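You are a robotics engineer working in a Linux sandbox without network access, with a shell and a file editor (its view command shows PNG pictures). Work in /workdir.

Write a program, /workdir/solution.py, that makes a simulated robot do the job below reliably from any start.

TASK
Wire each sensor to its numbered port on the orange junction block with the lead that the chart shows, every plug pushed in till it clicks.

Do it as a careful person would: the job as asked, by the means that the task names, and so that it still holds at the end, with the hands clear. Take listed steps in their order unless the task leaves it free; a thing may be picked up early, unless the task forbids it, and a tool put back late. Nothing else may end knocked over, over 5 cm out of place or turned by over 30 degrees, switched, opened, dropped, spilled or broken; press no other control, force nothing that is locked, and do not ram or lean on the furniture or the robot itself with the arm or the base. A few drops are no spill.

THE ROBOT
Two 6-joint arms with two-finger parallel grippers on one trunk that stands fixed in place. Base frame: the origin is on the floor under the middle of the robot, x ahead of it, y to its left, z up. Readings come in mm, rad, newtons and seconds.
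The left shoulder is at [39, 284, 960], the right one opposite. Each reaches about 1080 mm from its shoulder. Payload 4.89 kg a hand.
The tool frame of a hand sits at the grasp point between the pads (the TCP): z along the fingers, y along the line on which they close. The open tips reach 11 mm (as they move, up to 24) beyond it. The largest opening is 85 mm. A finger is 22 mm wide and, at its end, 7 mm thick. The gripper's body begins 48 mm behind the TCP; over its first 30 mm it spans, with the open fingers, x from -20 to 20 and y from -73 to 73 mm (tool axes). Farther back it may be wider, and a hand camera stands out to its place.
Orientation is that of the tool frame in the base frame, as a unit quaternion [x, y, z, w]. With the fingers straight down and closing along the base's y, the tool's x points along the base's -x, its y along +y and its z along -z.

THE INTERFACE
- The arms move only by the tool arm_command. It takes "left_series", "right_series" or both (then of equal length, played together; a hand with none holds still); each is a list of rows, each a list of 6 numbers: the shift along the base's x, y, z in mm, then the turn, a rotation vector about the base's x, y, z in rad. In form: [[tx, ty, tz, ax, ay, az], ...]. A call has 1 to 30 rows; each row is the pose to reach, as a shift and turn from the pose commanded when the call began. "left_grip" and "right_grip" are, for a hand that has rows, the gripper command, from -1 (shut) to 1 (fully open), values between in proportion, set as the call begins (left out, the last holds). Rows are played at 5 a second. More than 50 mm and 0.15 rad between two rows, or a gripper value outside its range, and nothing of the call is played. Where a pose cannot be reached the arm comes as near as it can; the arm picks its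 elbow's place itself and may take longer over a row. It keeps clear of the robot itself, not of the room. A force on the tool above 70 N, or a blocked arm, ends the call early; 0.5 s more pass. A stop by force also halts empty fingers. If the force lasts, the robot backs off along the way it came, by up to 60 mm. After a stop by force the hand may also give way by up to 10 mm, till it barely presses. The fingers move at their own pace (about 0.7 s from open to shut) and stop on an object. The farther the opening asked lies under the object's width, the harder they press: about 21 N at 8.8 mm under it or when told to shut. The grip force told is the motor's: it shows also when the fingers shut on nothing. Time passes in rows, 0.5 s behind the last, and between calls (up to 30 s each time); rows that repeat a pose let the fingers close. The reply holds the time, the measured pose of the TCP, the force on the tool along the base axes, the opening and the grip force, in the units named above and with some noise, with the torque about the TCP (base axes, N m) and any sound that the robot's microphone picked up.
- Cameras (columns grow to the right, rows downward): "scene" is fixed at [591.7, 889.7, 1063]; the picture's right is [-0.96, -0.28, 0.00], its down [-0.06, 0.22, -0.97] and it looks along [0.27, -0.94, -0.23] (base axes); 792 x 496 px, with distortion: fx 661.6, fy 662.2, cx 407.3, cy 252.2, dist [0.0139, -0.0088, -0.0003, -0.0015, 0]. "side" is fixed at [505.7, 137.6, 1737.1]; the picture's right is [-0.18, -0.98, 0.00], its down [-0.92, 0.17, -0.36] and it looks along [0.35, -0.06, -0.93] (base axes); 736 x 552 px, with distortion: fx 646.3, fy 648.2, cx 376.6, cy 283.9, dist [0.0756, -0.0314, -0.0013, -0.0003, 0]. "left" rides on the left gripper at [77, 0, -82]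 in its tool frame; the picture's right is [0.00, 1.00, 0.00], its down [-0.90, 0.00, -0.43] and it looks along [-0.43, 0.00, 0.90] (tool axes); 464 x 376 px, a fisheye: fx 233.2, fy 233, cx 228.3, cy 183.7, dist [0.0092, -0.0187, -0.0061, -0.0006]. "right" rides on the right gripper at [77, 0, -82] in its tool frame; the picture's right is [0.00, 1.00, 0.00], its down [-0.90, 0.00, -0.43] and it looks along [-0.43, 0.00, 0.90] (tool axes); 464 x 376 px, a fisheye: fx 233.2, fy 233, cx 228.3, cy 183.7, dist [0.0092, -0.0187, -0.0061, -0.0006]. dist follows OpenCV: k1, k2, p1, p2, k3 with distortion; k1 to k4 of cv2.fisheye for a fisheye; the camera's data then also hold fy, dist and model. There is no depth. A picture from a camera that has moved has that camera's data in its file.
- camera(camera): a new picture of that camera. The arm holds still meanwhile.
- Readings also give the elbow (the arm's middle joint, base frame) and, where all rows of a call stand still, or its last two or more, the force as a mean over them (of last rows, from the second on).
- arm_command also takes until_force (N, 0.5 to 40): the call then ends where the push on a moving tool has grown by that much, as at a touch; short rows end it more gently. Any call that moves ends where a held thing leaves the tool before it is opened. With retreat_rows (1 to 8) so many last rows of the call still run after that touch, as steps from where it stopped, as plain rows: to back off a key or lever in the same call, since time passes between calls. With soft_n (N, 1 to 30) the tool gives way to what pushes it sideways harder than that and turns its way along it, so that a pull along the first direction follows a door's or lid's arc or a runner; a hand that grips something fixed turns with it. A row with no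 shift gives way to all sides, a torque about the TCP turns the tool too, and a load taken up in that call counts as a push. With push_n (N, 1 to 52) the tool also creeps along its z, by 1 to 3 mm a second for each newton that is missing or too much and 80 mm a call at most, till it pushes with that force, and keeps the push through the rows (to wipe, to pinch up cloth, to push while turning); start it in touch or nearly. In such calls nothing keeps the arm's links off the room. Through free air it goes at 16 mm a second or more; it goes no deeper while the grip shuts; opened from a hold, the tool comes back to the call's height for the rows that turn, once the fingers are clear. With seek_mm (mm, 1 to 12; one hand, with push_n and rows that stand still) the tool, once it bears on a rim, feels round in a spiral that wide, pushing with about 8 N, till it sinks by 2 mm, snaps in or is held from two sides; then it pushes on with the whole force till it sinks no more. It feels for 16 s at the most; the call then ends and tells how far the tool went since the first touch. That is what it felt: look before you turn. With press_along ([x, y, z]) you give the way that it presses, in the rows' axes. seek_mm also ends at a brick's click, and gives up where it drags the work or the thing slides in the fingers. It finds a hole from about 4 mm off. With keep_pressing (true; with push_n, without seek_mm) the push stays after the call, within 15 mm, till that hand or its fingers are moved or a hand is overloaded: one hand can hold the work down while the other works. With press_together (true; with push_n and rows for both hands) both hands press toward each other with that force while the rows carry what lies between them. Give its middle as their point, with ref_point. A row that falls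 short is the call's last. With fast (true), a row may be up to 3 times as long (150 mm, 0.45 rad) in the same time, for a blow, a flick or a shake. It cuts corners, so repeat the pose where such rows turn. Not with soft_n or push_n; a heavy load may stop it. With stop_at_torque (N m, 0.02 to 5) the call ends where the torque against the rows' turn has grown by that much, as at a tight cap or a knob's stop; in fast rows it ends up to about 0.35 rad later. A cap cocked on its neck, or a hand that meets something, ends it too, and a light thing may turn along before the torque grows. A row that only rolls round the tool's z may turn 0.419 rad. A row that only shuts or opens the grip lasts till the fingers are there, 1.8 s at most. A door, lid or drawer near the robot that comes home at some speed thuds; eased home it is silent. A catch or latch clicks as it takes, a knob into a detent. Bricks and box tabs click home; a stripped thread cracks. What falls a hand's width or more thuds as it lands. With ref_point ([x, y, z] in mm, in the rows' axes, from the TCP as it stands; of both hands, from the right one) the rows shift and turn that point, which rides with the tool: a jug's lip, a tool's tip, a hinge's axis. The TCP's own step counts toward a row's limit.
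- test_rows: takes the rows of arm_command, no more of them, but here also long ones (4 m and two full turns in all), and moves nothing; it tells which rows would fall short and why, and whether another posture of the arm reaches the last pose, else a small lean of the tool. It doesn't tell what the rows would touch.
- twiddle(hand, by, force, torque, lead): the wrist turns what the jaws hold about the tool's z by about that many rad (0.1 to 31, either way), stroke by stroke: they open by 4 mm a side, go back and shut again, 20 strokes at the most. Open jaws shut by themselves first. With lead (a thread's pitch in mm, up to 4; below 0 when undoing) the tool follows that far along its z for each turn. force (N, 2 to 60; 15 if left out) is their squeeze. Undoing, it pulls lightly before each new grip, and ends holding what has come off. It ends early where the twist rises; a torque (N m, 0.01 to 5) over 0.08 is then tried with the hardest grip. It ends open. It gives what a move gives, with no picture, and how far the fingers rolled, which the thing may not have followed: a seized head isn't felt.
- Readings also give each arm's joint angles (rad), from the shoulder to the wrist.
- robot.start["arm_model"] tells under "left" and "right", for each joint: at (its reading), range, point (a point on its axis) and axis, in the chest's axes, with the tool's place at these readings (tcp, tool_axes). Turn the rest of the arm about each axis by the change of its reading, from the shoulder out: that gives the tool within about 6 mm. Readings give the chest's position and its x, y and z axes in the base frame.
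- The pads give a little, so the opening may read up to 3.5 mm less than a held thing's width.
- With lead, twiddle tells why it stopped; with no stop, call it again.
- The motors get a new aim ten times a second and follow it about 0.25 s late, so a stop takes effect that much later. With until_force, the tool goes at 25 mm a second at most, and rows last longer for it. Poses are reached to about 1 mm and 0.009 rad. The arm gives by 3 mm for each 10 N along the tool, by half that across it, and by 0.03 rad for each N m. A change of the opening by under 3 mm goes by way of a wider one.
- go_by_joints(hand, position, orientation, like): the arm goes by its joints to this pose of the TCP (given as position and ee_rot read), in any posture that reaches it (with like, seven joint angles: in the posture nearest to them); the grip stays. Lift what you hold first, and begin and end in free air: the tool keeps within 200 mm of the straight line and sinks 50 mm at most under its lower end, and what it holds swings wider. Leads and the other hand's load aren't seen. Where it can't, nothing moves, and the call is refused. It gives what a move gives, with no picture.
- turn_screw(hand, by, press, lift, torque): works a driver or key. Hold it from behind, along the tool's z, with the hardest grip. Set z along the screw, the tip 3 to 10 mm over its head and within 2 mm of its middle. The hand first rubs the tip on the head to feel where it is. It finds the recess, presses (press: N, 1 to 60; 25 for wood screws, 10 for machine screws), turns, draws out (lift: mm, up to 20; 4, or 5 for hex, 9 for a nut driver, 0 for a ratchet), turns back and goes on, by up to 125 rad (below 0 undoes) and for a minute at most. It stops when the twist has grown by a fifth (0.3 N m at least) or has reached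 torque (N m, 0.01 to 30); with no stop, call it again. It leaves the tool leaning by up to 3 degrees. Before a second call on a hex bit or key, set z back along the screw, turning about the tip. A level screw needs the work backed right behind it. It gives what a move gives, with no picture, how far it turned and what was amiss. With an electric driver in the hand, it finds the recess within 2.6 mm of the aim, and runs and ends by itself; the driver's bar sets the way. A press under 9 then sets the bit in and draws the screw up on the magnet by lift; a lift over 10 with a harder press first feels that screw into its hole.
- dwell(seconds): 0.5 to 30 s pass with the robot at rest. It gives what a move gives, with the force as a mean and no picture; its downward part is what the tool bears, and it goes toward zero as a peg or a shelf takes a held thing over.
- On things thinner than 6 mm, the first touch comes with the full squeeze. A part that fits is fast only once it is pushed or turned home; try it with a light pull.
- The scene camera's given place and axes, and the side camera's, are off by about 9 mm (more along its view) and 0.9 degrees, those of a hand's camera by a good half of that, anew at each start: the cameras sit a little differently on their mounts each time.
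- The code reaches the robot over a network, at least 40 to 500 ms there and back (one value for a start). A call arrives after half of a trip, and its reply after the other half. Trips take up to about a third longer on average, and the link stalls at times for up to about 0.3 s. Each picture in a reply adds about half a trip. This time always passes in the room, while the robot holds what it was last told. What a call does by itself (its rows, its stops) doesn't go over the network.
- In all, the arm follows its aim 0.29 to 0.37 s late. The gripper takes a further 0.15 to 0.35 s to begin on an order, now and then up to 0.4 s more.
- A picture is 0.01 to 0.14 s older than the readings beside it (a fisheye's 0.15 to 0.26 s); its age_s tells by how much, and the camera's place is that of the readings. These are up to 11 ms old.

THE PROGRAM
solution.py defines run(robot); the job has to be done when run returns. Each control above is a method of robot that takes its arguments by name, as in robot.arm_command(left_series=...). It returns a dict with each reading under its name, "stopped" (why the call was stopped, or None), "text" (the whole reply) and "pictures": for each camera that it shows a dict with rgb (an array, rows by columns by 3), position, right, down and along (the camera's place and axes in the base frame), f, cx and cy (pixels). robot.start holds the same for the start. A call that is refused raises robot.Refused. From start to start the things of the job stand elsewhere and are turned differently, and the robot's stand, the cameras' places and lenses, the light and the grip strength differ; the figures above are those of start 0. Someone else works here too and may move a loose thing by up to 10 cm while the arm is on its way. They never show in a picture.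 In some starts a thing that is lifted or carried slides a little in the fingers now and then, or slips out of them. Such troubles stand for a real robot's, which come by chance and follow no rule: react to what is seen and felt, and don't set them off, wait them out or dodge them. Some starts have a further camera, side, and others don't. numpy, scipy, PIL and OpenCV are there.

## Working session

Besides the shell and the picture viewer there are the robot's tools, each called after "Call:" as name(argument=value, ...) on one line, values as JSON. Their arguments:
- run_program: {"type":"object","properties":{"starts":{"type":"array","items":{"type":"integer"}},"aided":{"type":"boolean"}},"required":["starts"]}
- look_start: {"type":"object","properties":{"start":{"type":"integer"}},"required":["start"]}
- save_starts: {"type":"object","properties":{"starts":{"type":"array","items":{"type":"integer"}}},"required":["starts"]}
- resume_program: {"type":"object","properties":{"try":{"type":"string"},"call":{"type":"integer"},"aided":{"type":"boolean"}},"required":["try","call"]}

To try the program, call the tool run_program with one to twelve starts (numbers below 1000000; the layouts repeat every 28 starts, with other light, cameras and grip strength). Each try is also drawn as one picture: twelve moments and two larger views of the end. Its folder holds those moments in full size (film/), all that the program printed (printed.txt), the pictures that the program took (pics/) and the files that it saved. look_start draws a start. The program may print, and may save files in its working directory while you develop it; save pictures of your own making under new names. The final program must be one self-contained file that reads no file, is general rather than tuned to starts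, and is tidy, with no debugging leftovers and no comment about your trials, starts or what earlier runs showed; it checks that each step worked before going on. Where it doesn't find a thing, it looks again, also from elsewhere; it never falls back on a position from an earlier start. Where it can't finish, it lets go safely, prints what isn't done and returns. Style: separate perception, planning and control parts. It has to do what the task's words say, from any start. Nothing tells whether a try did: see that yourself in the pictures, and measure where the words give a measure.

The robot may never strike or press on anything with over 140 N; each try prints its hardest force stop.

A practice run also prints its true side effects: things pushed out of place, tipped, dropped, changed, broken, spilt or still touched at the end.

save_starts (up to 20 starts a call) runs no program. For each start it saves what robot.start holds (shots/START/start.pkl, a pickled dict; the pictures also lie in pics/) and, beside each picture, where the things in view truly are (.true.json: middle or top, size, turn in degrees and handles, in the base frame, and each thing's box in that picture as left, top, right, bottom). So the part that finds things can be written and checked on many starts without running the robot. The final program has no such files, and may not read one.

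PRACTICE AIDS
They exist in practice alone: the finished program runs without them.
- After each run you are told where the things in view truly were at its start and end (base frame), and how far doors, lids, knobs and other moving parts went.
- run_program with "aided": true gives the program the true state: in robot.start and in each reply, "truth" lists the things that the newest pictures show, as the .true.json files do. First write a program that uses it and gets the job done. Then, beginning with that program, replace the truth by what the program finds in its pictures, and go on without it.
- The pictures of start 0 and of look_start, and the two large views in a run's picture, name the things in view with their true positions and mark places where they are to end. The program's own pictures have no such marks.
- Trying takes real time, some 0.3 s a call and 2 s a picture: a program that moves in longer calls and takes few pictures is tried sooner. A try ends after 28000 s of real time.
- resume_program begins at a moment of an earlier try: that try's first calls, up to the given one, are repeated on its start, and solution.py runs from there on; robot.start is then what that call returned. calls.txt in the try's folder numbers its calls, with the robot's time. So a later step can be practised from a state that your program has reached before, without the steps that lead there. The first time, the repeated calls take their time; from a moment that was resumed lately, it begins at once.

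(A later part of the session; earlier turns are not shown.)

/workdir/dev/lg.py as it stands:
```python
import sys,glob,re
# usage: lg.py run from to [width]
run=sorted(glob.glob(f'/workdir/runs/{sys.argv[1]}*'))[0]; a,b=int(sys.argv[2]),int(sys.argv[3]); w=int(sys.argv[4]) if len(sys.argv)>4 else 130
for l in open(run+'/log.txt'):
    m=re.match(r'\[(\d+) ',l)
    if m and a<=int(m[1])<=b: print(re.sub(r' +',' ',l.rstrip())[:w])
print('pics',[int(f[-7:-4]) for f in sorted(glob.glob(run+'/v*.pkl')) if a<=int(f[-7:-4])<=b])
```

Call:
run_program(starts=[8,28,29,30,31,32,33,35,36,38,39,41], aided=true)

```text
start 8: the program ran to its end; ended at 2366 s after 719 calls; force stops 0; side effects: none; picture: runs/018_start8/film.png
truly, at the start (base frame, mm): yellow lead middle [942.0, 31.0, 748.0]; yellow plug middle [999.0, -102.0, 747.0], turned -150.0 degrees; yellow plug middle [1036.0, -77.0, 747.0], turned -152.0 degrees; green lead middle [880.0, -482.0, 743.0]; green plug middle [863.0, -338.0, 747.0], turned 176.0 degrees; green plug middle [908.0, -339.0, 747.0], turned 176.0 degrees; black lead middle [963.0, 237.0, 743.0]; black plug middle [905.0, 104.0, 747.0], turned 163.0 degrees; black plug middle [949.0, 93.0, 747.0], turned 164.0 degrees; blue lead middle [922.0, -173.0, 743.0]; blue plug middle [872.0, -40.0, 747.0], turned -166.0 degrees; blue plug middle [915.0, -27.0, 747.0], turned -166.0 degrees; purple lead middle [1043.0, -401.0, 743.0]; purple plug middle [971.0, -275.0, 747.0], turned -161.0 degrees; purple plug middle [1014.0, -259.0, 747.0], turned -161.0 degrees
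truly, at the end (base frame, mm): yellow lead middle [721.0, 102.0, 828.0]; yellow plug middle [800.0, 170.0, 797.0], turned -179.0 degrees; yellow plug middle [800.0, -10.0, 797.0], turned -148.0 degrees; green lead middle [883.0, 9.0, 857.0]; green plug middle [800.0, -90.0, 797.0], turned 45.0 degrees; green plug middle [800.0, 105.0, 797.0], turned 0.0 degrees; black lead middle [855.0, -112.0, 814.0]; black plug middle [800.0, 30.0, 797.0], turned 55.0 degrees; black plug middle [799.0, -245.0, 797.0], turned 173.0 degrees; blue lead middle [728.0, -281.0, 823.0]; blue plug middle [800.0, -310.0, 797.0], turned 0.0 degrees; blue plug middle [800.0, -170.0, 797.0], turned -45.0 degrees; purple lead middle [858.0, -218.0, 859.0]; purple plug middle [800.0, -375.0, 797.0], turned 8.0 degrees; purple plug middle [800.0, -50.0, 797.0], turned -45.0 degrees
Every sensor is wired.

start 28: the program ran to its end; ended at 1947 s after 661 calls; force stops 0; side effects: none; picture: runs/018_start28/film.png
truly, at the start (base frame, mm): yellow lead middle [986.0, 301.0, 743.0]; yellow plug middle [974.0, 156.0, 747.0], turned -178.0 degrees; yellow plug middle [1019.0, 160.0, 747.0], turned -177.0 degrees; green lead middle [868.0, -322.0, 743.0]; green plug middle [879.0, -177.0, 747.0], turned 165.0 degrees; green plug middle [923.0, -187.0, 747.0], turned 165.0 degrees; black lead middle [922.0, 400.0, 743.0]; black plug middle [913.0, 256.0, 747.0], turned -177.0 degrees; black plug middle [957.0, 260.0, 747.0], turned -176.0 degrees; blue lead middle [921.0, -10.0, 743.0]; blue plug middle [873.0, 127.0, 747.0], turned -172.0 degrees; blue plug middle [918.0, 135.0, 747.0], turned -172.0 degrees; purple lead middle [1012.0, -200.0, 743.0]; purple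 plug middle [974.0, -64.0, 747.0], turned -172.0 degrees; purple plug middle [1012.0, -54.0, 747.0], turned -168.0 degrees
truly, at the end (base frame, mm): yellow lead middle [881.0, 239.0, 825.0]; yellow plug middle [800.0, 320.0, 797.0], turned 180.0 degrees; yellow plug middle [800.0, 140.0, 797.0], turned -127.0 degrees; green lead middle [882.0, 158.0, 825.0]; green plug middle [800.0, 60.0, 797.0], turned 47.0 degrees; green plug middle [800.0, 255.0, 797.0], turned 0.0 degrees; black lead middle [867.0, 39.0, 822.0]; black plug middle [800.0, 180.0, 797.0], turned 90.0 degrees; black plug middle [800.0, -95.0, 797.0], turned -179.0 degrees; blue lead middle [727.0, -136.0, 830.0]; blue plug middle [799.0, -160.0, 797.0], turned 1.0 degrees; blue plug middle [800.0, -20.0, 797.0], turned -46.0 degrees; purple lead middle [858.0, -71.0, 855.0]; purple plug middle [800.0, -225.0, 797.0], turned 5.0 degrees; purple plug middle [800.0, 100.0, 797.0], turned -49.0 degrees; wiring chart middle [1183.0, -47.0, 873.0], turned -102.0 degrees
Every sensor is wired.

start 29: the program ran to its end; ended at 1886 s after 633 calls; force stops 0; side effects: none; picture: runs/018_start29/film.png
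truly, at the start (base frame, mm): yellow lead middle [998.0, 370.0, 743.0]; yellow plug middle [914.0, 252.0, 747.0], turned 152.0 degrees; yellow plug middle [954.0, 232.0, 747.0], turned 152.0 degrees; green lead middle [807.0, -297.0, 743.0]; green plug middle [830.0, -152.0, 747.0], turned 79.0 degrees; green plug middle [871.0, -170.0, 747.0], turned 153.0 degrees; black lead middle [849.0, 452.0, 743.0]; black plug middle [812.0, 312.0, 747.0], turned 173.0 degrees; black plug middle [857.0, 308.0, 747.0], turned 172.0 degrees; blue lead middle [856.0, -62.0, 743.0]; blue plug middle [817.0, 56.0, 747.0], turned -178.0 degrees; blue plug middle [862.0, 59.0, 747.0], turned -179.0 degrees; purple lead middle [928.0, -283.0, 743.0]; purple plug middle [931.0, -138.0, 747.0], turned 168.0 degrees; purple plug middle [975.0, -145.0, 747.0], turned 168.0 degrees
truly, at the end (base frame, mm): yellow lead middle [835.0, 242.0, 855.0]; yellow plug middle [750.0, 320.0, 797.0], turned -180.0 degrees; yellow plug middle [750.0, 140.0, 797.0], turned -135.0 degrees; green lead middle [830.0, 162.0, 850.0]; green plug middle [750.0, 60.0, 797.0], turned 46.0 degrees; green plug middle [750.0, 255.0, 797.0], turned 0.0 degrees; black lead middle [817.0, 44.0, 823.0]; black plug middle [750.0, 180.0, 797.0], turned 135.0 degrees; black plug middle [750.0, -95.0, 797.0], turned -166.0 degrees; blue lead middle [669.0, -102.0, 830.0]; blue plug middle [749.0, -160.0, 797.0], turned 0.0 degrees; blue plug middle [749.0, -21.0, 797.0], turned -25.0 degrees; purple lead middle [807.0, -70.0, 855.0]; purple plug middle [750.0, -225.0, 797.0], turned -1.0 degrees; purple plug middle [750.0, 100.0, 797.0], turned -51.0 degrees; wiring chart middle [1113.0, -17.0, 873.0], turned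 -87.0 degrees
Every sensor is wired.

start 30: the program ran to its end; ended at 1924 s after 653 calls; force stops 0; side effects: none; picture: runs/018_start30/film.png
truly, at the start (base frame, mm): yellow lead middle [909.0, 123.0, 743.0]; yellow plug middle [908.0, -22.0, 747.0], turned -148.0 degrees; yellow plug middle [944.0, 4.0, 747.0], turned -146.0 degrees; green lead middle [852.0, -381.0, 743.0]; green plug middle [834.0, -237.0, 747.0], turned 175.0 degrees; green plug middle [879.0, -238.0, 747.0], turned 175.0 degrees; black lead middle [831.0, 328.0, 743.0]; black plug middle [844.0, 183.0, 747.0], turned -168.0 degrees; black plug middle [887.0, 194.0, 747.0], turned -170.0 degrees; blue lead middle [851.0, -121.0, 743.0]; blue plug middle [815.0, 15.0, 747.0], turned -173.0 degrees; blue plug middle [860.0, 22.0, 747.0], turned -173.0 degrees; purple lead middle [953.0, -243.0, 743.0]; purple plug middle [905.0, -106.0, 747.0], turned -171.0 degrees; purple plug middle [949.0, -98.0, 747.0], turned -172.0 degrees
truly, at the end (base frame, mm): yellow lead middle [833.0, 115.0, 842.0]; yellow plug middle [750.0, 220.0, 797.0], turned -180.0 degrees; yellow plug middle [750.0, 40.0, 797.0], turned -173.0 degrees; green lead middle [830.0, 58.0, 851.0]; green plug middle [749.0, -40.0, 797.0], turned 43.0 degrees; green plug middle [750.0, 154.0, 797.0], turned 1.0 degrees; black lead middle [813.0, -60.0, 817.0]; black plug middle [750.0, 80.0, 797.0], turned 90.0 degrees; black plug middle [750.0, -195.0, 797.0], turned -172.0 degrees; blue lead middle [665.0, -212.0, 848.0]; blue plug middle [749.0, -260.0, 797.0], turned 0.0 degrees; blue plug middle [750.0, -120.0, 797.0], turned -46.0 degrees; purple lead middle [806.0, -168.0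, 856.0]; purple plug middle [750.0, -326.0, 797.0], turned 14.0 degrees; purple plug middle [749.0, -1.0, 797.0], turned -45.0 degrees; wiring chart middle [1096.0, -141.0, 873.0], turned -92.0 degrees
Trying again: the fingers stopped 3.3 mm apart at the blue lead.
Every sensor is wired.

start 31: the program ran to its end; ended at 2079 s after 683 calls; force stops 0; side effects: none; picture: runs/018_start31/film.png
truly, at the start (base frame, mm): yellow lead middle [945.0, 163.0, 743.0]; yellow plug middle [932.0, 18.0, 747.0], turned -178.0 degrees; yellow plug middle [977.0, 21.0, 747.0], turned -178.0 degrees; green lead middle [804.0, -410.0, 743.0]; green plug middle [822.0, -265.0, 747.0], turned 81.0 degrees; green plug middle [864.0, -281.0, 747.0], turned 157.0 degrees; black lead middle [887.0, 327.0, 743.0]; black plug middle [827.0, 195.0, 747.0], turned 162.0 degrees; black plug middle [870.0, 183.0, 747.0], turned 162.0 degrees; blue lead middle [856.0, -164.0, 743.0]; blue plug middle [882.0, -33.0, 747.0], turned 152.0 degrees; blue plug middle [922.0, -53.0, 747.0], turned 152.0 degrees; purple lead middle [957.0, -404.0, 743.0]; purple plug middle [910.0, -267.0, 747.0], turned -172.0 degrees; purple plug middle [955.0, -259.0, 747.0], turned -172.0 degrees
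truly, at the end (base frame, mm): yellow lead middle [832.0, 139.0, 827.0]; yellow plug middle [750.0, 220.0, 797.0], turned -180.0 degrees; yellow plug middle [750.0, 40.0, 796.0], turned -127.0 degrees; green lead middle [834.0, 59.0, 851.0]; green plug middle [750.0, -40.0, 796.0], turned 45.0 degrees; green plug middle [750.0, 155.0, 797.0], turned -1.0 degrees; black lead middle [813.0, -48.0, 809.0]; black plug middle [751.0, 79.0, 797.0], turned 90.0 degrees; black plug middle [751.0, -194.0, 797.0], turned -179.0 degrees; blue lead middle [807.0, -211.0, 798.0]; blue plug middle [750.0, -260.0, 797.0], turned 0.0 degrees; blue plug middle [750.0, -120.0, 797.0], turned -1.0 degrees; purple lead middle [809.0, -170.0, 859.0]; purple plug middle [750.0, -325.0, 797.0], turned 0.0 degrees; purple plug middle [750.0, 0.0, 797.0], turned -45.0 degrees; wiring chart middle [1118.0, -119.0, 873.0], turned -93.0 degrees
Trying again: the fingers met something beside the green plug.
Every sensor is wired.

start 32: the program ran to its end; ended at 2041 s after 629 calls; force stops 0; side effects: none; picture: runs/018_start32/film.png
truly, at the start (base frame, mm): yellow lead middle [1000.0, 225.0, 743.0]; yellow plug middle [947.0, 89.0, 747.0], turned 166.0 degrees; yellow plug middle [991.0, 80.0, 747.0], turned 166.0 degrees; green lead middle [880.0, -323.0, 743.0]; green plug middle [887.0, -178.0, 747.0], turned 167.0 degrees; green plug middle [931.0, -187.0, 747.0], turned 167.0 degrees; black lead middle [936.0, 419.0, 743.0]; black plug middle [910.0, 276.0, 747.0], turned 177.0 degrees; black plug middle [955.0, 275.0, 747.0], turned 177.0 degrees; blue lead middle [874.0, 42.0, 743.0]; blue plug middle [886.0, 188.0, 747.0], turned 157.0 degrees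; blue plug middle [928.0, 172.0, 747.0], turned 158.0 degrees; purple lead middle [1004.0, -211.0, 743.0]; purple plug middle [971.0, -70.0, 747.0], turned -178.0 degrees; purple plug middle [1016.0, -66.0, 747.0], turned -178.0 degrees
truly, at the end (base frame, mm): yellow lead middle [885.0, 238.0, 840.0]; yellow plug middle [800.0, 320.0, 797.0], turned -179.0 degrees; yellow plug middle [800.0, 140.0, 797.0], turned -127.0 degrees; green lead middle [882.0, 156.0, 845.0]; green plug middle [800.0, 60.0, 797.0], turned 46.0 degrees; green plug middle [800.0, 254.0, 797.0], turned 0.0 degrees; black lead middle [863.0, 36.0, 814.0]; black plug middle [800.0, 180.0, 797.0], turned 90.0 degrees; black plug middle [800.0, -95.0, 797.0], turned 158.0 degrees; blue lead middle [722.0, -111.0, 814.0]; blue plug middle [800.0, -160.0, 797.0], turned 1.0 degrees; blue plug middle [800.0, -21.0, 797.0], turned -46.0 degrees; purple lead middle [857.0, -70.0, 857.0]; purple plug middle [800.0, -226.0, 797.0], turned -1.0 degrees; purple plug middle [799.0, 99.0, 797.0], turned -46.0 degrees
Every sensor is wired.

start 33: the program ran to its end; ended at 2015 s after 630 calls; force stops 0; side effects: none; picture: runs/018_start33/film.png
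truly, at the start (base frame, mm): yellow lead middle [973.0, 172.0, 743.0]; yellow plug middle [975.0, 35.0, 747.0], turned -166.0 degrees; yellow plug middle [1021.0, 28.0, 747.0], turned -168.0 degrees; green lead middle [939.0, -360.0, 743.0]; green plug middle [891.0, -224.0, 747.0], turned -171.0 degrees; green plug middle [935.0, -215.0, 747.0], turned -171.0 degrees; black lead middle [919.0, 333.0, 743.0]; black plug middle [870.0, 197.0, 747.0], turned 168.0 degrees; black plug middle [926.0, 186.0, 747.0], turned 176.0 degrees; blue lead middle [868.0, -37.0, 743.0]; blue plug middle [870.0, 109.0, 747.0], turned 162.0 degrees; blue plug middle [913.0, 97.0, 747.0], turned 162.0 degrees; purple lead middle [969.0, -196.0, 743.0]; purple plug middle [966.0, -48.0, 747.0], turned 152.0 degrees; purple plug middle [1007.0, -67.0, 747.0], turned 153.0 degrees
truly, at the end (base frame, mm): yellow lead middle [882.0, 190.0, 834.0]; yellow plug middle [800.0, 270.0, 797.0], turned 180.0 degrees; yellow plug middle [800.0, 90.0, 797.0], turned -127.0 degrees; green lead middle [884.0, 108.0, 840.0]; green plug middle [800.0, 10.0, 797.0], turned 45.0 degrees; green plug middle [800.0, 205.0, 797.0], turned 0.0 degrees; black lead middle [864.0, -10.0, 820.0]; black plug middle [800.0, 130.0, 797.0], turned 90.0 degrees; black plug middle [800.0, -145.0, 797.0], turned 180.0 degrees; blue lead middle [728.0, -185.0, 832.0]; blue plug middle [799.0, -210.0, 797.0], turned 1.0 degrees; blue plug middle [800.0, -70.0, 797.0], turned -90.0 degrees; purple lead middle [861.0, -111.0, 863.0]; purple plug middle [800.0, -275.0, 797.0], turned 7.0 degrees; purple plug middle [800.0, 50.0, 797.0], turned -18.0 degrees; wiring chart middle [1177.0, -110.0, 873.0], turned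 -81.0 degrees
Every sensor is wired.

start 35: the program ran to its end; ended at 2006 s after 707 calls; force stops 0; side effects: none; picture: runs/018_start35/film.png
truly, at the start (base frame, mm): yellow lead middle [988.0, 283.0, 743.0]; yellow plug middle [914.0, 158.0, 747.0], turned 157.0 degrees; yellow plug middle [955.0, 142.0, 747.0], turned 156.0 degrees; green lead middle [899.0, -415.0, 743.0]; green plug middle [842.0, -281.0, 747.0], turned -167.0 degrees; green plug middle [884.0, -270.0, 747.0], turned -170.0 degrees; black lead middle [828.0, 289.0, 743.0]; black plug middle [825.0, 144.0, 747.0], turned -174.0 degrees; black plug middle [869.0, 150.0, 747.0], turned -174.0 degrees; blue lead middle [844.0, -137.0, 743.0]; blue plug middle [863.0, 8.0, 747.0], turned 156.0 degrees; blue plug middle [905.0, -9.0, 747.0], turned 156.0 degrees; purple lead middle [930.0, -233.0, 743.0]; purple plug middle [917.0, -88.0, 747.0], turned 174.0 degrees; purple plug middle [962.0, -91.0, 747.0], turned 174.0 degrees
truly, at the end (base frame, mm): yellow lead middle [834.0, 143.0, 845.0]; yellow plug middle [750.0, 220.0, 796.0], turned -179.0 degrees; yellow plug middle [750.0, 40.0, 797.0], turned -128.0 degrees; green lead middle [833.0, 60.0, 847.0]; green plug middle [749.0, -40.0, 797.0], turned 45.0 degrees; green plug middle [750.0, 155.0, 797.0], turned -1.0 degrees; black lead middle [818.0, -61.0, 828.0]; black plug middle [750.0, 80.0, 797.0], turned 93.0 degrees; black plug middle [750.0, -195.0, 797.0], turned 172.0 degrees; blue lead middle [676.0, -226.0, 822.0]; blue plug middle [750.0, -260.0, 797.0], turned 0.0 degrees; blue plug middle [750.0, -120.0, 797.0], turned -91.0 degrees; purple lead middle [809.0, -166.0, 857.0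]; purple plug middle [750.0, -325.0, 797.0], turned 7.0 degrees; purple plug middle [750.0, 0.0, 797.0], turned -46.0 degrees; wiring chart middle [1131.0, 28.0, 873.0], turned -80.0 degrees
Trying again: the fingers met something beside the green plug.
Trying again: the fingers met something beside the green plug.
Every sensor is wired.

start 36: the program ran to its end; ended at 2408 s after 786 calls; force stops 0; side effects: none; picture: runs/018_start36/film.png
truly, at the start (base frame, mm): yellow lead middle [942.0, 31.0, 748.0]; yellow plug middle [998.0, -102.0, 747.0], turned -151.0 degrees; yellow plug middle [1036.0, -77.0, 747.0], turned -152.0 degrees; green lead middle [880.0, -482.0, 743.0]; green plug middle [862.0, -338.0, 747.0], turned 176.0 degrees; green plug middle [907.0, -340.0, 747.0], turned 176.0 degrees; black lead middle [963.0, 237.0, 743.0]; black plug middle [905.0, 104.0, 747.0], turned 163.0 degrees; black plug middle [949.0, 93.0, 747.0], turned 164.0 degrees; blue lead middle [922.0, -174.0, 743.0]; blue plug middle [872.0, -40.0, 747.0], turned -166.0 degrees; blue plug middle [915.0, -27.0, 747.0], turned -166.0 degrees; purple lead middle [1042.0, -402.0, 743.0]; purple plug middle [971.0, -276.0, 747.0], turned -161.0 degrees; purple plug middle [1013.0, -260.0, 747.0], turned -161.0 degrees
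truly, at the end (base frame, mm): yellow lead middle [737.0, 120.0, 818.0]; yellow plug middle [800.0, 170.0, 797.0], turned -178.0 degrees; yellow plug middle [800.0, -10.0, 797.0], turned -135.0 degrees; green lead middle [884.0, 9.0, 858.0]; green plug middle [800.0, -90.0, 797.0], turned 45.0 degrees; green plug middle [800.0, 105.0, 797.0], turned 15.0 degrees; black lead middle [865.0, -111.0, 821.0]; black plug middle [800.0, 30.0, 797.0], turned 91.0 degrees; black plug middle [800.0, -245.0, 797.0], turned 173.0 degrees; blue lead middle [725.0, -278.0, 821.0]; blue plug middle [799.0, -310.0, 797.0], turned 0.0 degrees; blue plug middle [800.0, -170.0, 797.0], turned -45.0 degrees; purple lead middle [858.0, -218.0, 858.0]; purple plug middle [800.0, -375.0, 797.0], turned 7.0 degrees; purple plug middle [800.0, -50.0, 797.0], turned -45.0 degrees
Trying again: the yellow plug cannot be put in as it is held.
Every sensor is wired.

start 38: the program ran to its end; ended at 2011 s after 630 calls; force stops 0; side effects: none; picture: runs/018_start38/film.png
truly, at the start (base frame, mm): yellow lead middle [973.0, 290.0, 743.0]; yellow plug middle [961.0, 143.0, 747.0], turned -167.0 degrees; yellow plug middle [1005.0, 155.0, 747.0], turned -166.0 degrees; green lead middle [934.0, -297.0, 743.0]; green plug middle [894.0, -158.0, 747.0], turned -175.0 degrees; green plug middle [938.0, -152.0, 747.0], turned -175.0 degrees; black lead middle [938.0, 429.0, 743.0]; black plug middle [879.0, 297.0, 747.0], turned 163.0 degrees; black plug middle [922.0, 285.0, 747.0], turned 163.0 degrees; blue lead middle [884.0, 13.0, 743.0]; blue plug middle [864.0, 156.0, 747.0], turned 177.0 degrees; blue plug middle [909.0, 155.0, 747.0], turned 177.0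 degrees; purple lead middle [984.0, -204.0, 743.0]; purple plug middle [948.0, -63.0, 747.0], turned -179.0 degrees; purple plug middle [993.0, -61.0, 747.0], turned -177.0 degrees
truly, at the end (base frame, mm): yellow lead middle [884.0, 231.0, 842.0]; yellow plug middle [800.0, 320.0, 797.0], turned 180.0 degrees; yellow plug middle [800.0, 140.0, 797.0], turned -127.0 degrees; green lead middle [883.0, 159.0, 842.0]; green plug middle [800.0, 60.0, 797.0], turned 46.0 degrees; green plug middle [800.0, 255.0, 797.0], turned 1.0 degrees; black lead middle [860.0, 40.0, 809.0]; black plug middle [800.0, 180.0, 797.0], turned 92.0 degrees; black plug middle [800.0, -95.0, 797.0], turned 172.0 degrees; blue lead middle [747.0, -142.0, 843.0]; blue plug middle [799.0, -160.0, 797.0], turned 3.0 degrees; blue plug middle [800.0, -20.0, 797.0], turned -90.0 degrees; purple lead middle [859.0, -66.0, 850.0]; purple plug middle [800.0, -225.0, 797.0], turned 29.0 degrees; purple plug middle [800.0, 100.0, 797.0], turned -48.0 degrees; wiring chart middle [1147.0, 114.0, 873.0], turned -92.0 degrees
Every sensor is wired.

start 39: the program ran to its end; ended at 1931 s after 622 calls; force stops 0; side effects: none; picture: runs/018_start39/film.png
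truly, at the start (base frame, mm): yellow lead middle [972.0, 240.0, 743.0]; yellow plug middle [926.0, 103.0, 747.0], turned 169.0 degrees; yellow plug middle [971.0, 95.0, 747.0], turned 169.0 degrees; green lead middle [832.0, -381.0, 743.0]; green plug middle [848.0, -237.0, 747.0], turned 163.0 degrees; green plug middle [892.0, -249.0, 747.0], turned 163.0 degrees; black lead middle [829.0, 341.0, 743.0]; black plug middle [852.0, 198.0, 747.0], turned -163.0 degrees; black plug middle [895.0, 212.0, 747.0], turned -163.0 degrees; blue lead middle [861.0, -136.0, 743.0]; blue plug middle [899.0, 0.0, 747.0], turned 160.0 degrees; blue plug middle [942.0, -14.0, 747.0], turned 160.0 degrees; purple lead middle [925.0, -317.0, 743.0]; purple plug middle [926.0, -172.0, 747.0], turned 169.0 degrees; purple plug middle [971.0, -180.0, 747.0], turned 169.0 degrees
truly, at the end (base frame, mm): yellow lead middle [834.0, 189.0, 840.0]; yellow plug middle [750.0, 270.0, 797.0], turned 180.0 degrees; yellow plug middle [750.0, 90.0, 797.0], turned -128.0 degrees; green lead middle [833.0, 106.0, 851.0]; green plug middle [750.0, 10.0, 797.0], turned 45.0 degrees; green plug middle [750.0, 205.0, 797.0], turned 0.0 degrees; black lead middle [813.0, -10.0, 815.0]; black plug middle [750.0, 130.0, 797.0], turned 91.0 degrees; black plug middle [750.0, -145.0, 797.0], turned -180.0 degrees; blue lead middle [678.0, -186.0, 831.0]; blue plug middle [750.0, -210.0, 797.0], turned 0.0 degrees; blue plug middle [750.0, -70.0, 797.0], turned -135.0 degrees; purple lead middle [809.0, -118.0, 856.0]; purple plug middle [750.0, -275.0, 797.0], turned 15.0 degrees; purple plug middle [751.0, 50.0, 797.0], turned -42.0 degrees; wiring chart middle [1100.0, -76.0, 873.0], turned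 -90.0 degrees
Every sensor is wired.

start 41: the program ran to its end; ended at 1854 s after 610 calls; force stops 0; side effects: none; picture: runs/018_start41/film.png
truly, at the start (base frame, mm): yellow lead middle [951.0, 165.0, 743.0]; yellow plug middle [925.0, 22.0, 747.0], turned 177.0 degrees; yellow plug middle [970.0, 21.0, 747.0], turned 177.0 degrees; green lead middle [927.0, -398.0, 743.0]; green plug middle [849.0, -276.0, 747.0], turned -163.0 degrees; green plug middle [891.0, -258.0, 747.0], turned -159.0 degrees; black lead middle [859.0, 311.0, 743.0]; black plug middle [818.0, 172.0, 747.0], turned 171.0 degrees; black plug middle [862.0, 166.0, 747.0], turned 171.0 degrees; blue lead middle [856.0, -156.0, 743.0]; blue plug middle [830.0, -38.0, 747.0], turned -152.0 degrees; blue plug middle [870.0, -16.0, 747.0], turned -152.0 degrees; purple lead middle [949.0, -233.0, 743.0]; purple plug middle [908.0, -94.0, 747.0], turned -174.0 degrees; purple plug middle [953.0, -88.0, 747.0], turned -174.0 degrees
truly, at the end (base frame, mm): yellow lead middle [834.0, 140.0, 837.0]; yellow plug middle [750.0, 220.0, 797.0], turned 180.0 degrees; yellow plug middle [750.0, 40.0, 797.0], turned -127.0 degrees; green lead middle [833.0, 58.0, 849.0]; green plug middle [750.0, -40.0, 797.0], turned 45.0 degrees; green plug middle [750.0, 155.0, 797.0], turned 0.0 degrees; black lead middle [816.0, -61.0, 824.0]; black plug middle [750.0, 80.0, 797.0], turned 92.0 degrees; black plug middle [750.0, -195.0, 797.0], turned 173.0 degrees; blue lead middle [686.0, -229.0, 816.0]; blue plug middle [750.0, -260.0, 797.0], turned 0.0 degrees; blue plug middle [750.0, -120.0, 797.0], turned -1.0 degrees; purple lead middle [807.0, -167.0, 860.0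]; purple plug middle [750.0, -325.0, 797.0], turned 7.0 degrees; purple plug middle [750.0, 0.0, 796.0], turned -44.0 degrees
Every sensor is wired.
```

```bash
cd /workdir; cp -r src tmp/src_v6; python3 dev/sum.py 018 | grep -v "p[45]5 y[0-9]* ok$" | cut -c1-220 | head -150; grep -n truth src/*.py
```

```text
== 018_start8
93 r blu(-45,125,0;103)0.79 PLUG 100 c2.3@33 p45 y0 nudge ok
149 r blu(241,0,50;-180)0.00 FLIP  c2.3@247 p106 y0
246 l yel(-6,238,0;-68)0.68 LAY -60 c6.4@135 p40 y17 (-40,190,0;-50)
337 l yel(-241,-0,51;-180)0.00 FLIP  c2.3@247 p106 y0
654 r pur(125,222,0;72)0.70 PLUG -20 c0.0@33 p45 y0 ok real 2147 cpu 165 <719 Every sensor is wired.>
== 018_start28
135 r blu(241,0,50;-180)0.00 FLIP  c2.4@255 p126 y0
176 l bla(-181,156,0;-84)0.59 PLUG 175 c2.3@33 p45 y0 nudge ok
451 r gre(161,63,0;-95)0.58 LAY 20 c2.9@33 p126 y11 (160,130,7;-71)
596 r pur(132,219,0;77)0.59 PLUG -20 c2.9@33 p55 y23 ok real 1870 cpu 132 <661 Every sensor is wired.>
== 018_start29
139 r blu(240,-0,50;-180)0.00 FLIP  c1.6@255 p89 y0 TUG158[1.,0,0]
574 l yel(-92,206,0;-76)0.69 PLUG -60 c0.5@33 p45 y0 ok real 1738 cpu 129 <633 Every sensor is wired.>
== 018_start30
83 r blu(-47,120,0;100)0.75 PLUG 100 c0.0@33 p45 y0 <92 fingers stopped 3.3 mm apart at the blue l>
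169 r blu(239,0,50;-180)0.00 FLIP  c1.6@255 p89 y0
209 l bla(-215,137,0;-76)0.73 PLUG 175 c1.9@33 p45 y0 nudge ok
485 r gre(146,71,0;-101)0.68 PLUG 20 c5.4@33 p64 y0 ok
594 r pur(70,201,0;77)0.67 PLUG -20 c0.0@33 p45 y0 ok real 1816 cpu 137 <653 Every sensor is wired.>
== 018_start31
351 r gre(261,114,0;70)0.59 LAY -175 c2.2@79 p89 y0 (320,115,0;70)
442 r gre(154,108,0;-90)0.63 LAY 20 c4.8@71 p89 y0 (-40,144,13;-51)
482 l gre(-7,133,0;-83)0.61 PLUG 20 c3.6@33 p45 y6 nudge <493 fingers met something beside the green plu>
517 l gre(-6,141,0;-81)0.60 PLUG 20 c2.4@33 p55 y0 nudge ok
623 r pur(166,211,0;73)0.65 PLUG -20 c0.0@33 p45 y0 ok real 1911 cpu 162 <683 Every sensor is wired.>
== 018_start32
139 r blu(240,0,50;-180)0.00 FLIP  c2.4@255 p126 y0
451 l gre(159,68,0;-93)0.63 PLUG 20 c7.3@33 p45 y6 nudge ok
562 r pur(97,224,0;71)0.67 PLUG -20 c3.9@33 p55 y34 ok real 1911 cpu 120 <629 Every sensor is wired.>
== 018_start33
135 r blu(240,0,50;-180)0.00 FLIP  c2.4@255 p126 y0
175 l bla(-157,126,0;-94)0.60 PLUG 175 c2.3@29 p45 y0 nudge ok
234 l bla(-130,67,0;96)0.65 PLUG -100 c3.2@33 p64 y0 ok
562 r pur(93,201,0;59)0.64 PLUG -20 c0.9@33 p55 y0 ok real 1892 cpu 125 <630 Every sensor is wired.>
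== 018_start35
137 r blu(239,-0,51;-180)0.00 FLIP  c2.3@247 p106 y0
282 r gre(250,134,0;103)0.72 PLUG -175 c0.0@33 p45 y0 <291 fingers met something beside the green plu>
312 r gre(250,135,0;103)0.72 PLUG -175 c0.0@33 p45 y0 <321 fingers met something beside the green plu>
446 r gre(250,135,0;103)0.71 LAY -175 c1.5@33 p89 y0 nudge (180,115,0;90)
649 r pur(55,209,0;74)0.59 PLUG -20 c0.0@33 p45 y0 ok real 1863 cpu 139 <707 Every sensor is wired.>
== 018_start36
156 r blu(240,0,50;-180)0.00 FLIP  c2.0@255 p106 y0
259 l yel(-2,237,0;-69)0.67 LAY -60 c6.6@143 p40 y17 (-40,190,0;-50)
296 l yel(-33,176,0;-61)0.70 PLUG -60 c0.9@33 p55 y0 (-60,115,0;-70) <331 yellow plug cannot be put in as it is held>
407 l yel(-241,0,50;-180)0.00 FLIP  c2.4@239 p126 y0
721 r pur(144,223,0;70)0.69 PLUG -20 c0.0@33 p45 y0 ok real 2239 cpu 207 <786 Every sensor is wired.>
== 018_start38
30 l blu(-76,64,0;90)0.63 PLUG 240 c5.3@33 p64 y0 nudge ok
143 r blu(240,-0,50;-180)0.00 FLIP  c4.3@223 p126 y0
395 r gre(233,139,0;97)0.68 PLUG -175 c1.5@33 p45 y0 nudge ok
455 l gre(169,64,0;-96)0.60 PLUG 20 c6.7@33 p64 y0 ok
564 r pur(78,209,0;75)0.65 PLUG -20 c3.4@33 p55 y29 ok real 1879 cpu 132 <630 Every sensor is wired.>
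== 018_start39
138 r blu(240,0,50;-180)0.00 FLIP  c2.4@255 p126 y0
178 l bla(-184,145,0;-71)0.75 PLUG 175 c0.0@33 p45 y0 ok seek
393 r gre(280,144,0;73)0.74 PLUG -176 c1.5@33 p45 y0 nudge ok
562 r pur(148,237,0;67)0.71 PLUG -20 c2.8@38 p55 y0 ok real 1857 cpu 123 <622 Every sensor is wired.>
== 018_start41
134 r blu(240,0,51;-180)0.00 FLIP  c1.6@255 p89 y0
551 r pur(66,203,0;75)0.62 PLUG -20 c0.0@33 p45 y0 ok real 1740 cpu 113 <610 Every sensor is wired.>
```

View /workdir/runs/018_start36/film.png

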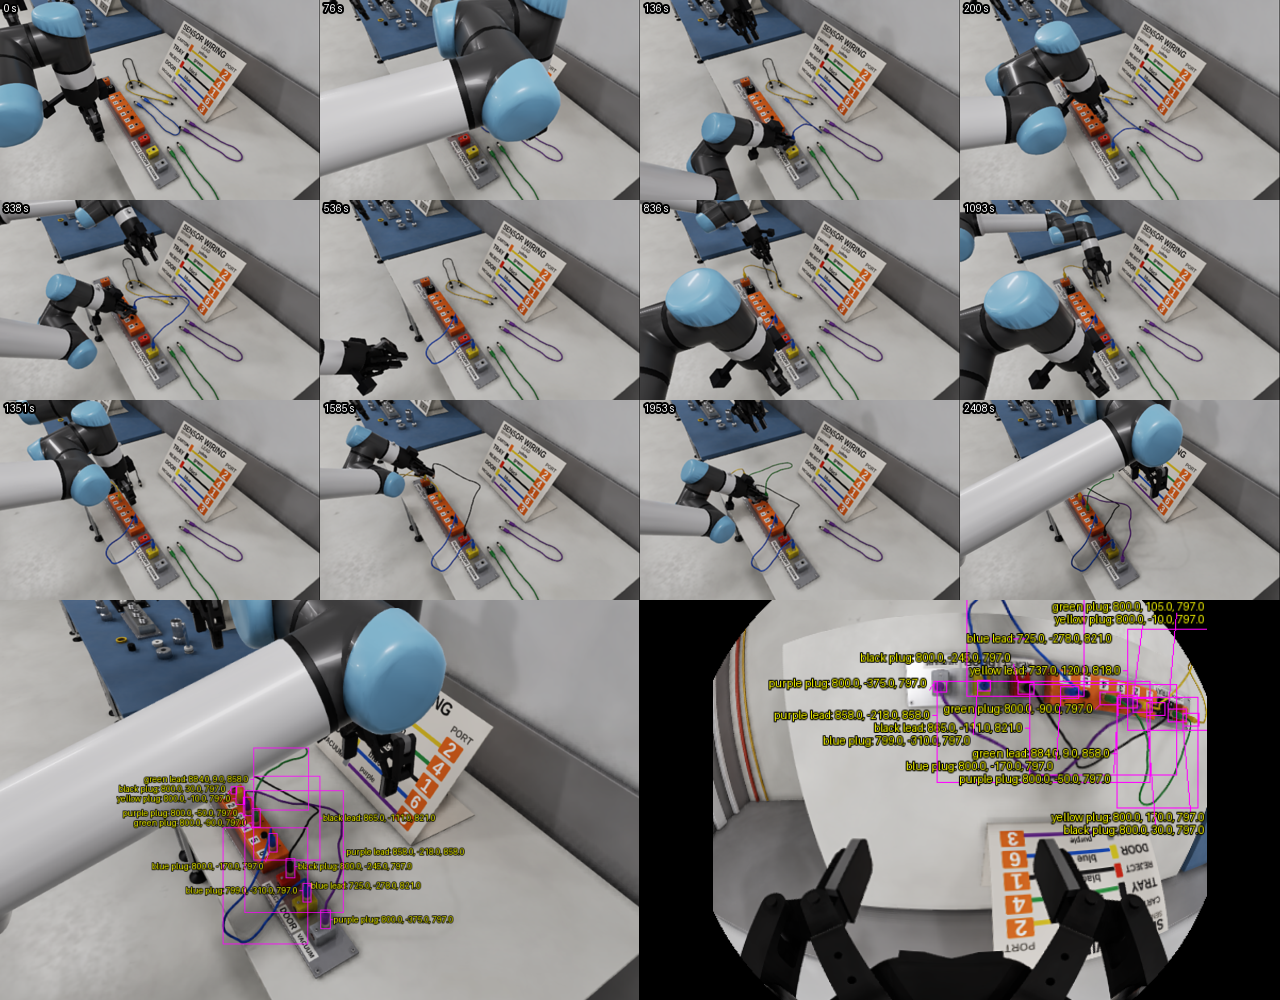

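```bash
cd /workdir; python3 dev/lg.py 018_start35 275 325 220; echo; python3 dev/lg.py 018_start30 78 115 220; echo; python3 dev/lg.py 018_start36 290 345 220
```

```text
[282 787s] survey 8 pur(68,168,0;86)0.67 pur(72,212,0;86)0.62 gre(250,134,0;103)0.72 gre(261,92,0;104)0.68 yel(-178,164,0;-112)0.61 yel(-162,206,0;-112)0.59
[282 787s] STEP right gre(250,134,0;103)0.72 PLUG IN -175 cost 0.0 at 33 open 26 pitch 45 yaw 0 roll 0
[286 805s] close 0.96 gre(250,134,0;103)0.79 err [-0.5 -0.9 0.2] tilt 90/90 ang 0
[288 808s] close 0.97 gre(250,134,0;103)0.84 err [-0.6 -1. 0.2] tilt 90/90 ang 0
[289 810s] grip cost 0.0 at 33 open 26 pitch 45 yaw 0 roll 0
[291 813s] landed [ 0.28 -0.93 3.37] [-0.6 0.5 2.5]
[291 813s] PRINT Trying again: the fingers met something beside the green plug.
[312 865s] survey 8 pur(69,168,0;87)0.66 pur(72,212,0;87)0.60 gre(250,135,0;103)0.72 gre(261,92,0;104)0.66 yel(-178,164,0;-111)0.62 yel(-162,206,0;-112)0.59
[312 865s] STEP right gre(250,135,0;103)0.72 PLUG IN -175 cost 0.0 at 33 open 26 pitch 45 yaw 0 roll 0
[316 883s] close 0.96 gre(250,135,0;102)0.79 err [-0.3 -1. 0.2] tilt 90/90 ang 0
[318 886s] close 0.97 gre(250,134,0;103)0.84 err [-0.5 -0.9 0.2] tilt 90/90 ang 0
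[319 888s] grip cost 0.0 at 33 open 26 pitch 45 yaw 0 roll 0
[321 891s] landed [ 0.29 -0.62 3.37] [-1. 0.1 1.9]
[321 891s] PRINT Trying again: the fingers met something beside the green plug.
pics [275, 276, 278, 279, 281, 282, 286, 288, 302, 303, 305, 306, 308, 309, 311, 312, 316, 318]

[83 196s] survey 8 pur(86,155,0;101)0.74 pur(78,199,0;101)0.71 blu(-47,120,0;100)0.75 bla(-204,94,0;-76)0.80 bla(-215,137,0;-76)0.71 gre(217,84,0;88)0.71 gre(218,128,0;89)0.51 yel(1,157,0;-54)0.68 yel(-25,194,0;-54)0.68
[83 196s] STEP right blu(-47,120,0;100)0.75 PLUG IN 100 cost 0.0 at 33 open 26 pitch 45 yaw 0 roll 0
[87 219s] close 0.91 blu(-48,120,0;100)0.78 err [-0.7 0.4 0.7] tilt 90/90 ang 0
[89 222s] close 0.95 blu(-48,120,0;100)0.82 err [-0.8 0.4 0.7] tilt 90/90 ang 0
[90 224s] grip cost 0.0 at 33 open 26 pitch 45 yaw 0 roll -0
[91 226s] landed [-0.29 -0.04 1.04] [-0.4 0.6 0.7]
[92 228s] gap 3.3 42.3 [-0.25 -0.61 3.08]
[92 228s] PRINT Trying again: the fingers stopped 3.3 mm apart at the blue lead.
pics [79, 80, 82, 83, 87, 89, 107, 108, 110, 111, 113, 114]

[296 881s] survey 8 pur(205,172,0;111)0.72 pur(189,214,0;111)0.72 bla(-175,106,0;-104)0.77 bla(-164,149,0;-106)0.71 gre(269,108,0;88)0.73 gre(268,63,0;88)0.72 yel(-33,176,0;-61)0.70
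[296 881s] STEP left yel(-33,176,0;-61)0.70 PLUG IN -60 cost 0.9 at 33 open 26 pitch 55 yaw 0 roll -0
[301 902s] close 0.92 yel(-33,176,0;-61)0.75 err [ 0. -0.6 0.4] tilt 90/90 ang 2
[303 906s] close 0.95 yel(-33,176,0;-61)0.81 err [ 0.1 -0.5 0.4] tilt 90/90 ang 2
[304 908s] grip cost 0.9 at 33 open 26 pitch 55 yaw 0 roll 0
[305 910s] landed [ 0.24 -0.4 -0.37] [ 0. -0.4 -0.9]
[306 912s] gap 14.2 31.8 [-0.15 -0.06 0.13]
[319 959s] held 0.79 dtip [-8.28 -0.6 3.07] dang 20.7 prior err [-1.2 -0. -0.9] tilt 0/21 ang 22 seen err [ 0.2 -1.3 0.3] tilt 21/21 ang 1 F [ 0.4 -0.2 -0.2]
[324 976s] lay yel(-60,115,0;-70)0.79 err [ 112.7 0.5 -120.6] tilt 90/21 ang 97
[331 1006s] PRINT Trying again: the yellow plug cannot be put in as it is held.
pics [290, 292, 293, 295, 296, 301, 303, 318, 319, 345]
```

```bash
cd /workdir; cat dev/sp.py; sed -n 283,296p runs/018_start35/calls.txt | cut -c1-260; sed -n 84,96p runs/018_start30/calls.txt | cut -c1-260
```

```text
# usage: sp.py run scale cols callnumbers...   -> tmp/a.png
exec(open('/workdir/dev/load.py').read())
run,scale,cols=sys.argv[1],float(sys.argv[2]),int(sys.argv[3]); ims=[]
for a in sys.argv[4:]:
    f=sorted(glob.glob(rdir(run)+f'/film/{int(a[1:]):02d}_*'))[0] if a[0]=='f' else pic_path(run,int(a))
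    im=cv2.imread(f); im=cv2.resize(im,None,fx=scale,fy=scale,interpolation=cv2.INTER_CUBIC if scale>=1 else cv2.INTER_AREA)
    cv2.putText(im,a,(5,18),0,0.6,(0,0,255),2); ims.append(im)
cv2.imwrite('/workdir/tmp/a.png',mont(ims,cols))
283 797.1 s arm_command
284 801.6 s arm_command
285 805.1 s arm_command
286 805.2 s camera
287 808.4 s arm_command
288 808.5 s camera
289 809.9 s arm_command
290 811.8 s arm_command
291 813.1 s arm_command
292 814.5 s arm_command
293 819.2 s arm_command
294 823.9 s arm_command
295 828.6 s arm_command
296 833.4 s arm_command
84 210.8 s arm_command
85 215.2 s arm_command
86 218.7 s arm_command
87 218.8 s camera
88 222.1 s arm_command
89 222.2 s camera
90 223.8 s arm_command
91 225.8 s arm_command
92 227.9 s arm_command
93 229.1 s arm_command
94 231.1 s arm_command
95 236.6 s arm_command
96 241.4 s arm_command
```

```bash
cd /workdir; python3 dev/sp.py 018_start35 1.6 2 286 288 316 318; cp tmp/a.png tmp/b.png; python3 dev/sp.py 018_start30 1.6 2 87 89 113 114; ls runs/018_start35/film runs/018_start35 | head -40
```

```text
runs/018_start35:
calls.txt
film
film.png
h055.pkl
h107.pkl
h201.pkl
h253.pkl
h363.pkl
h417.pkl
h507.pkl
h564.pkl
h619.pkl
h671.pkl
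log.txt
pics
printed.txt
s030.pkl
s085.pkl
s137.pkl
s177.pkl
s233.pkl
s282.pkl
s312.pkl
s342.pkl
s393.pkl
s446.pkl
s482.pkl
s540.pkl
s594.pkl
s649.pkl
s699.pkl
solution.py
v002.pkl
v003.pkl
v005.pkl
v006.pkl
v008.pkl
v009.pkl
v011.pkl
```

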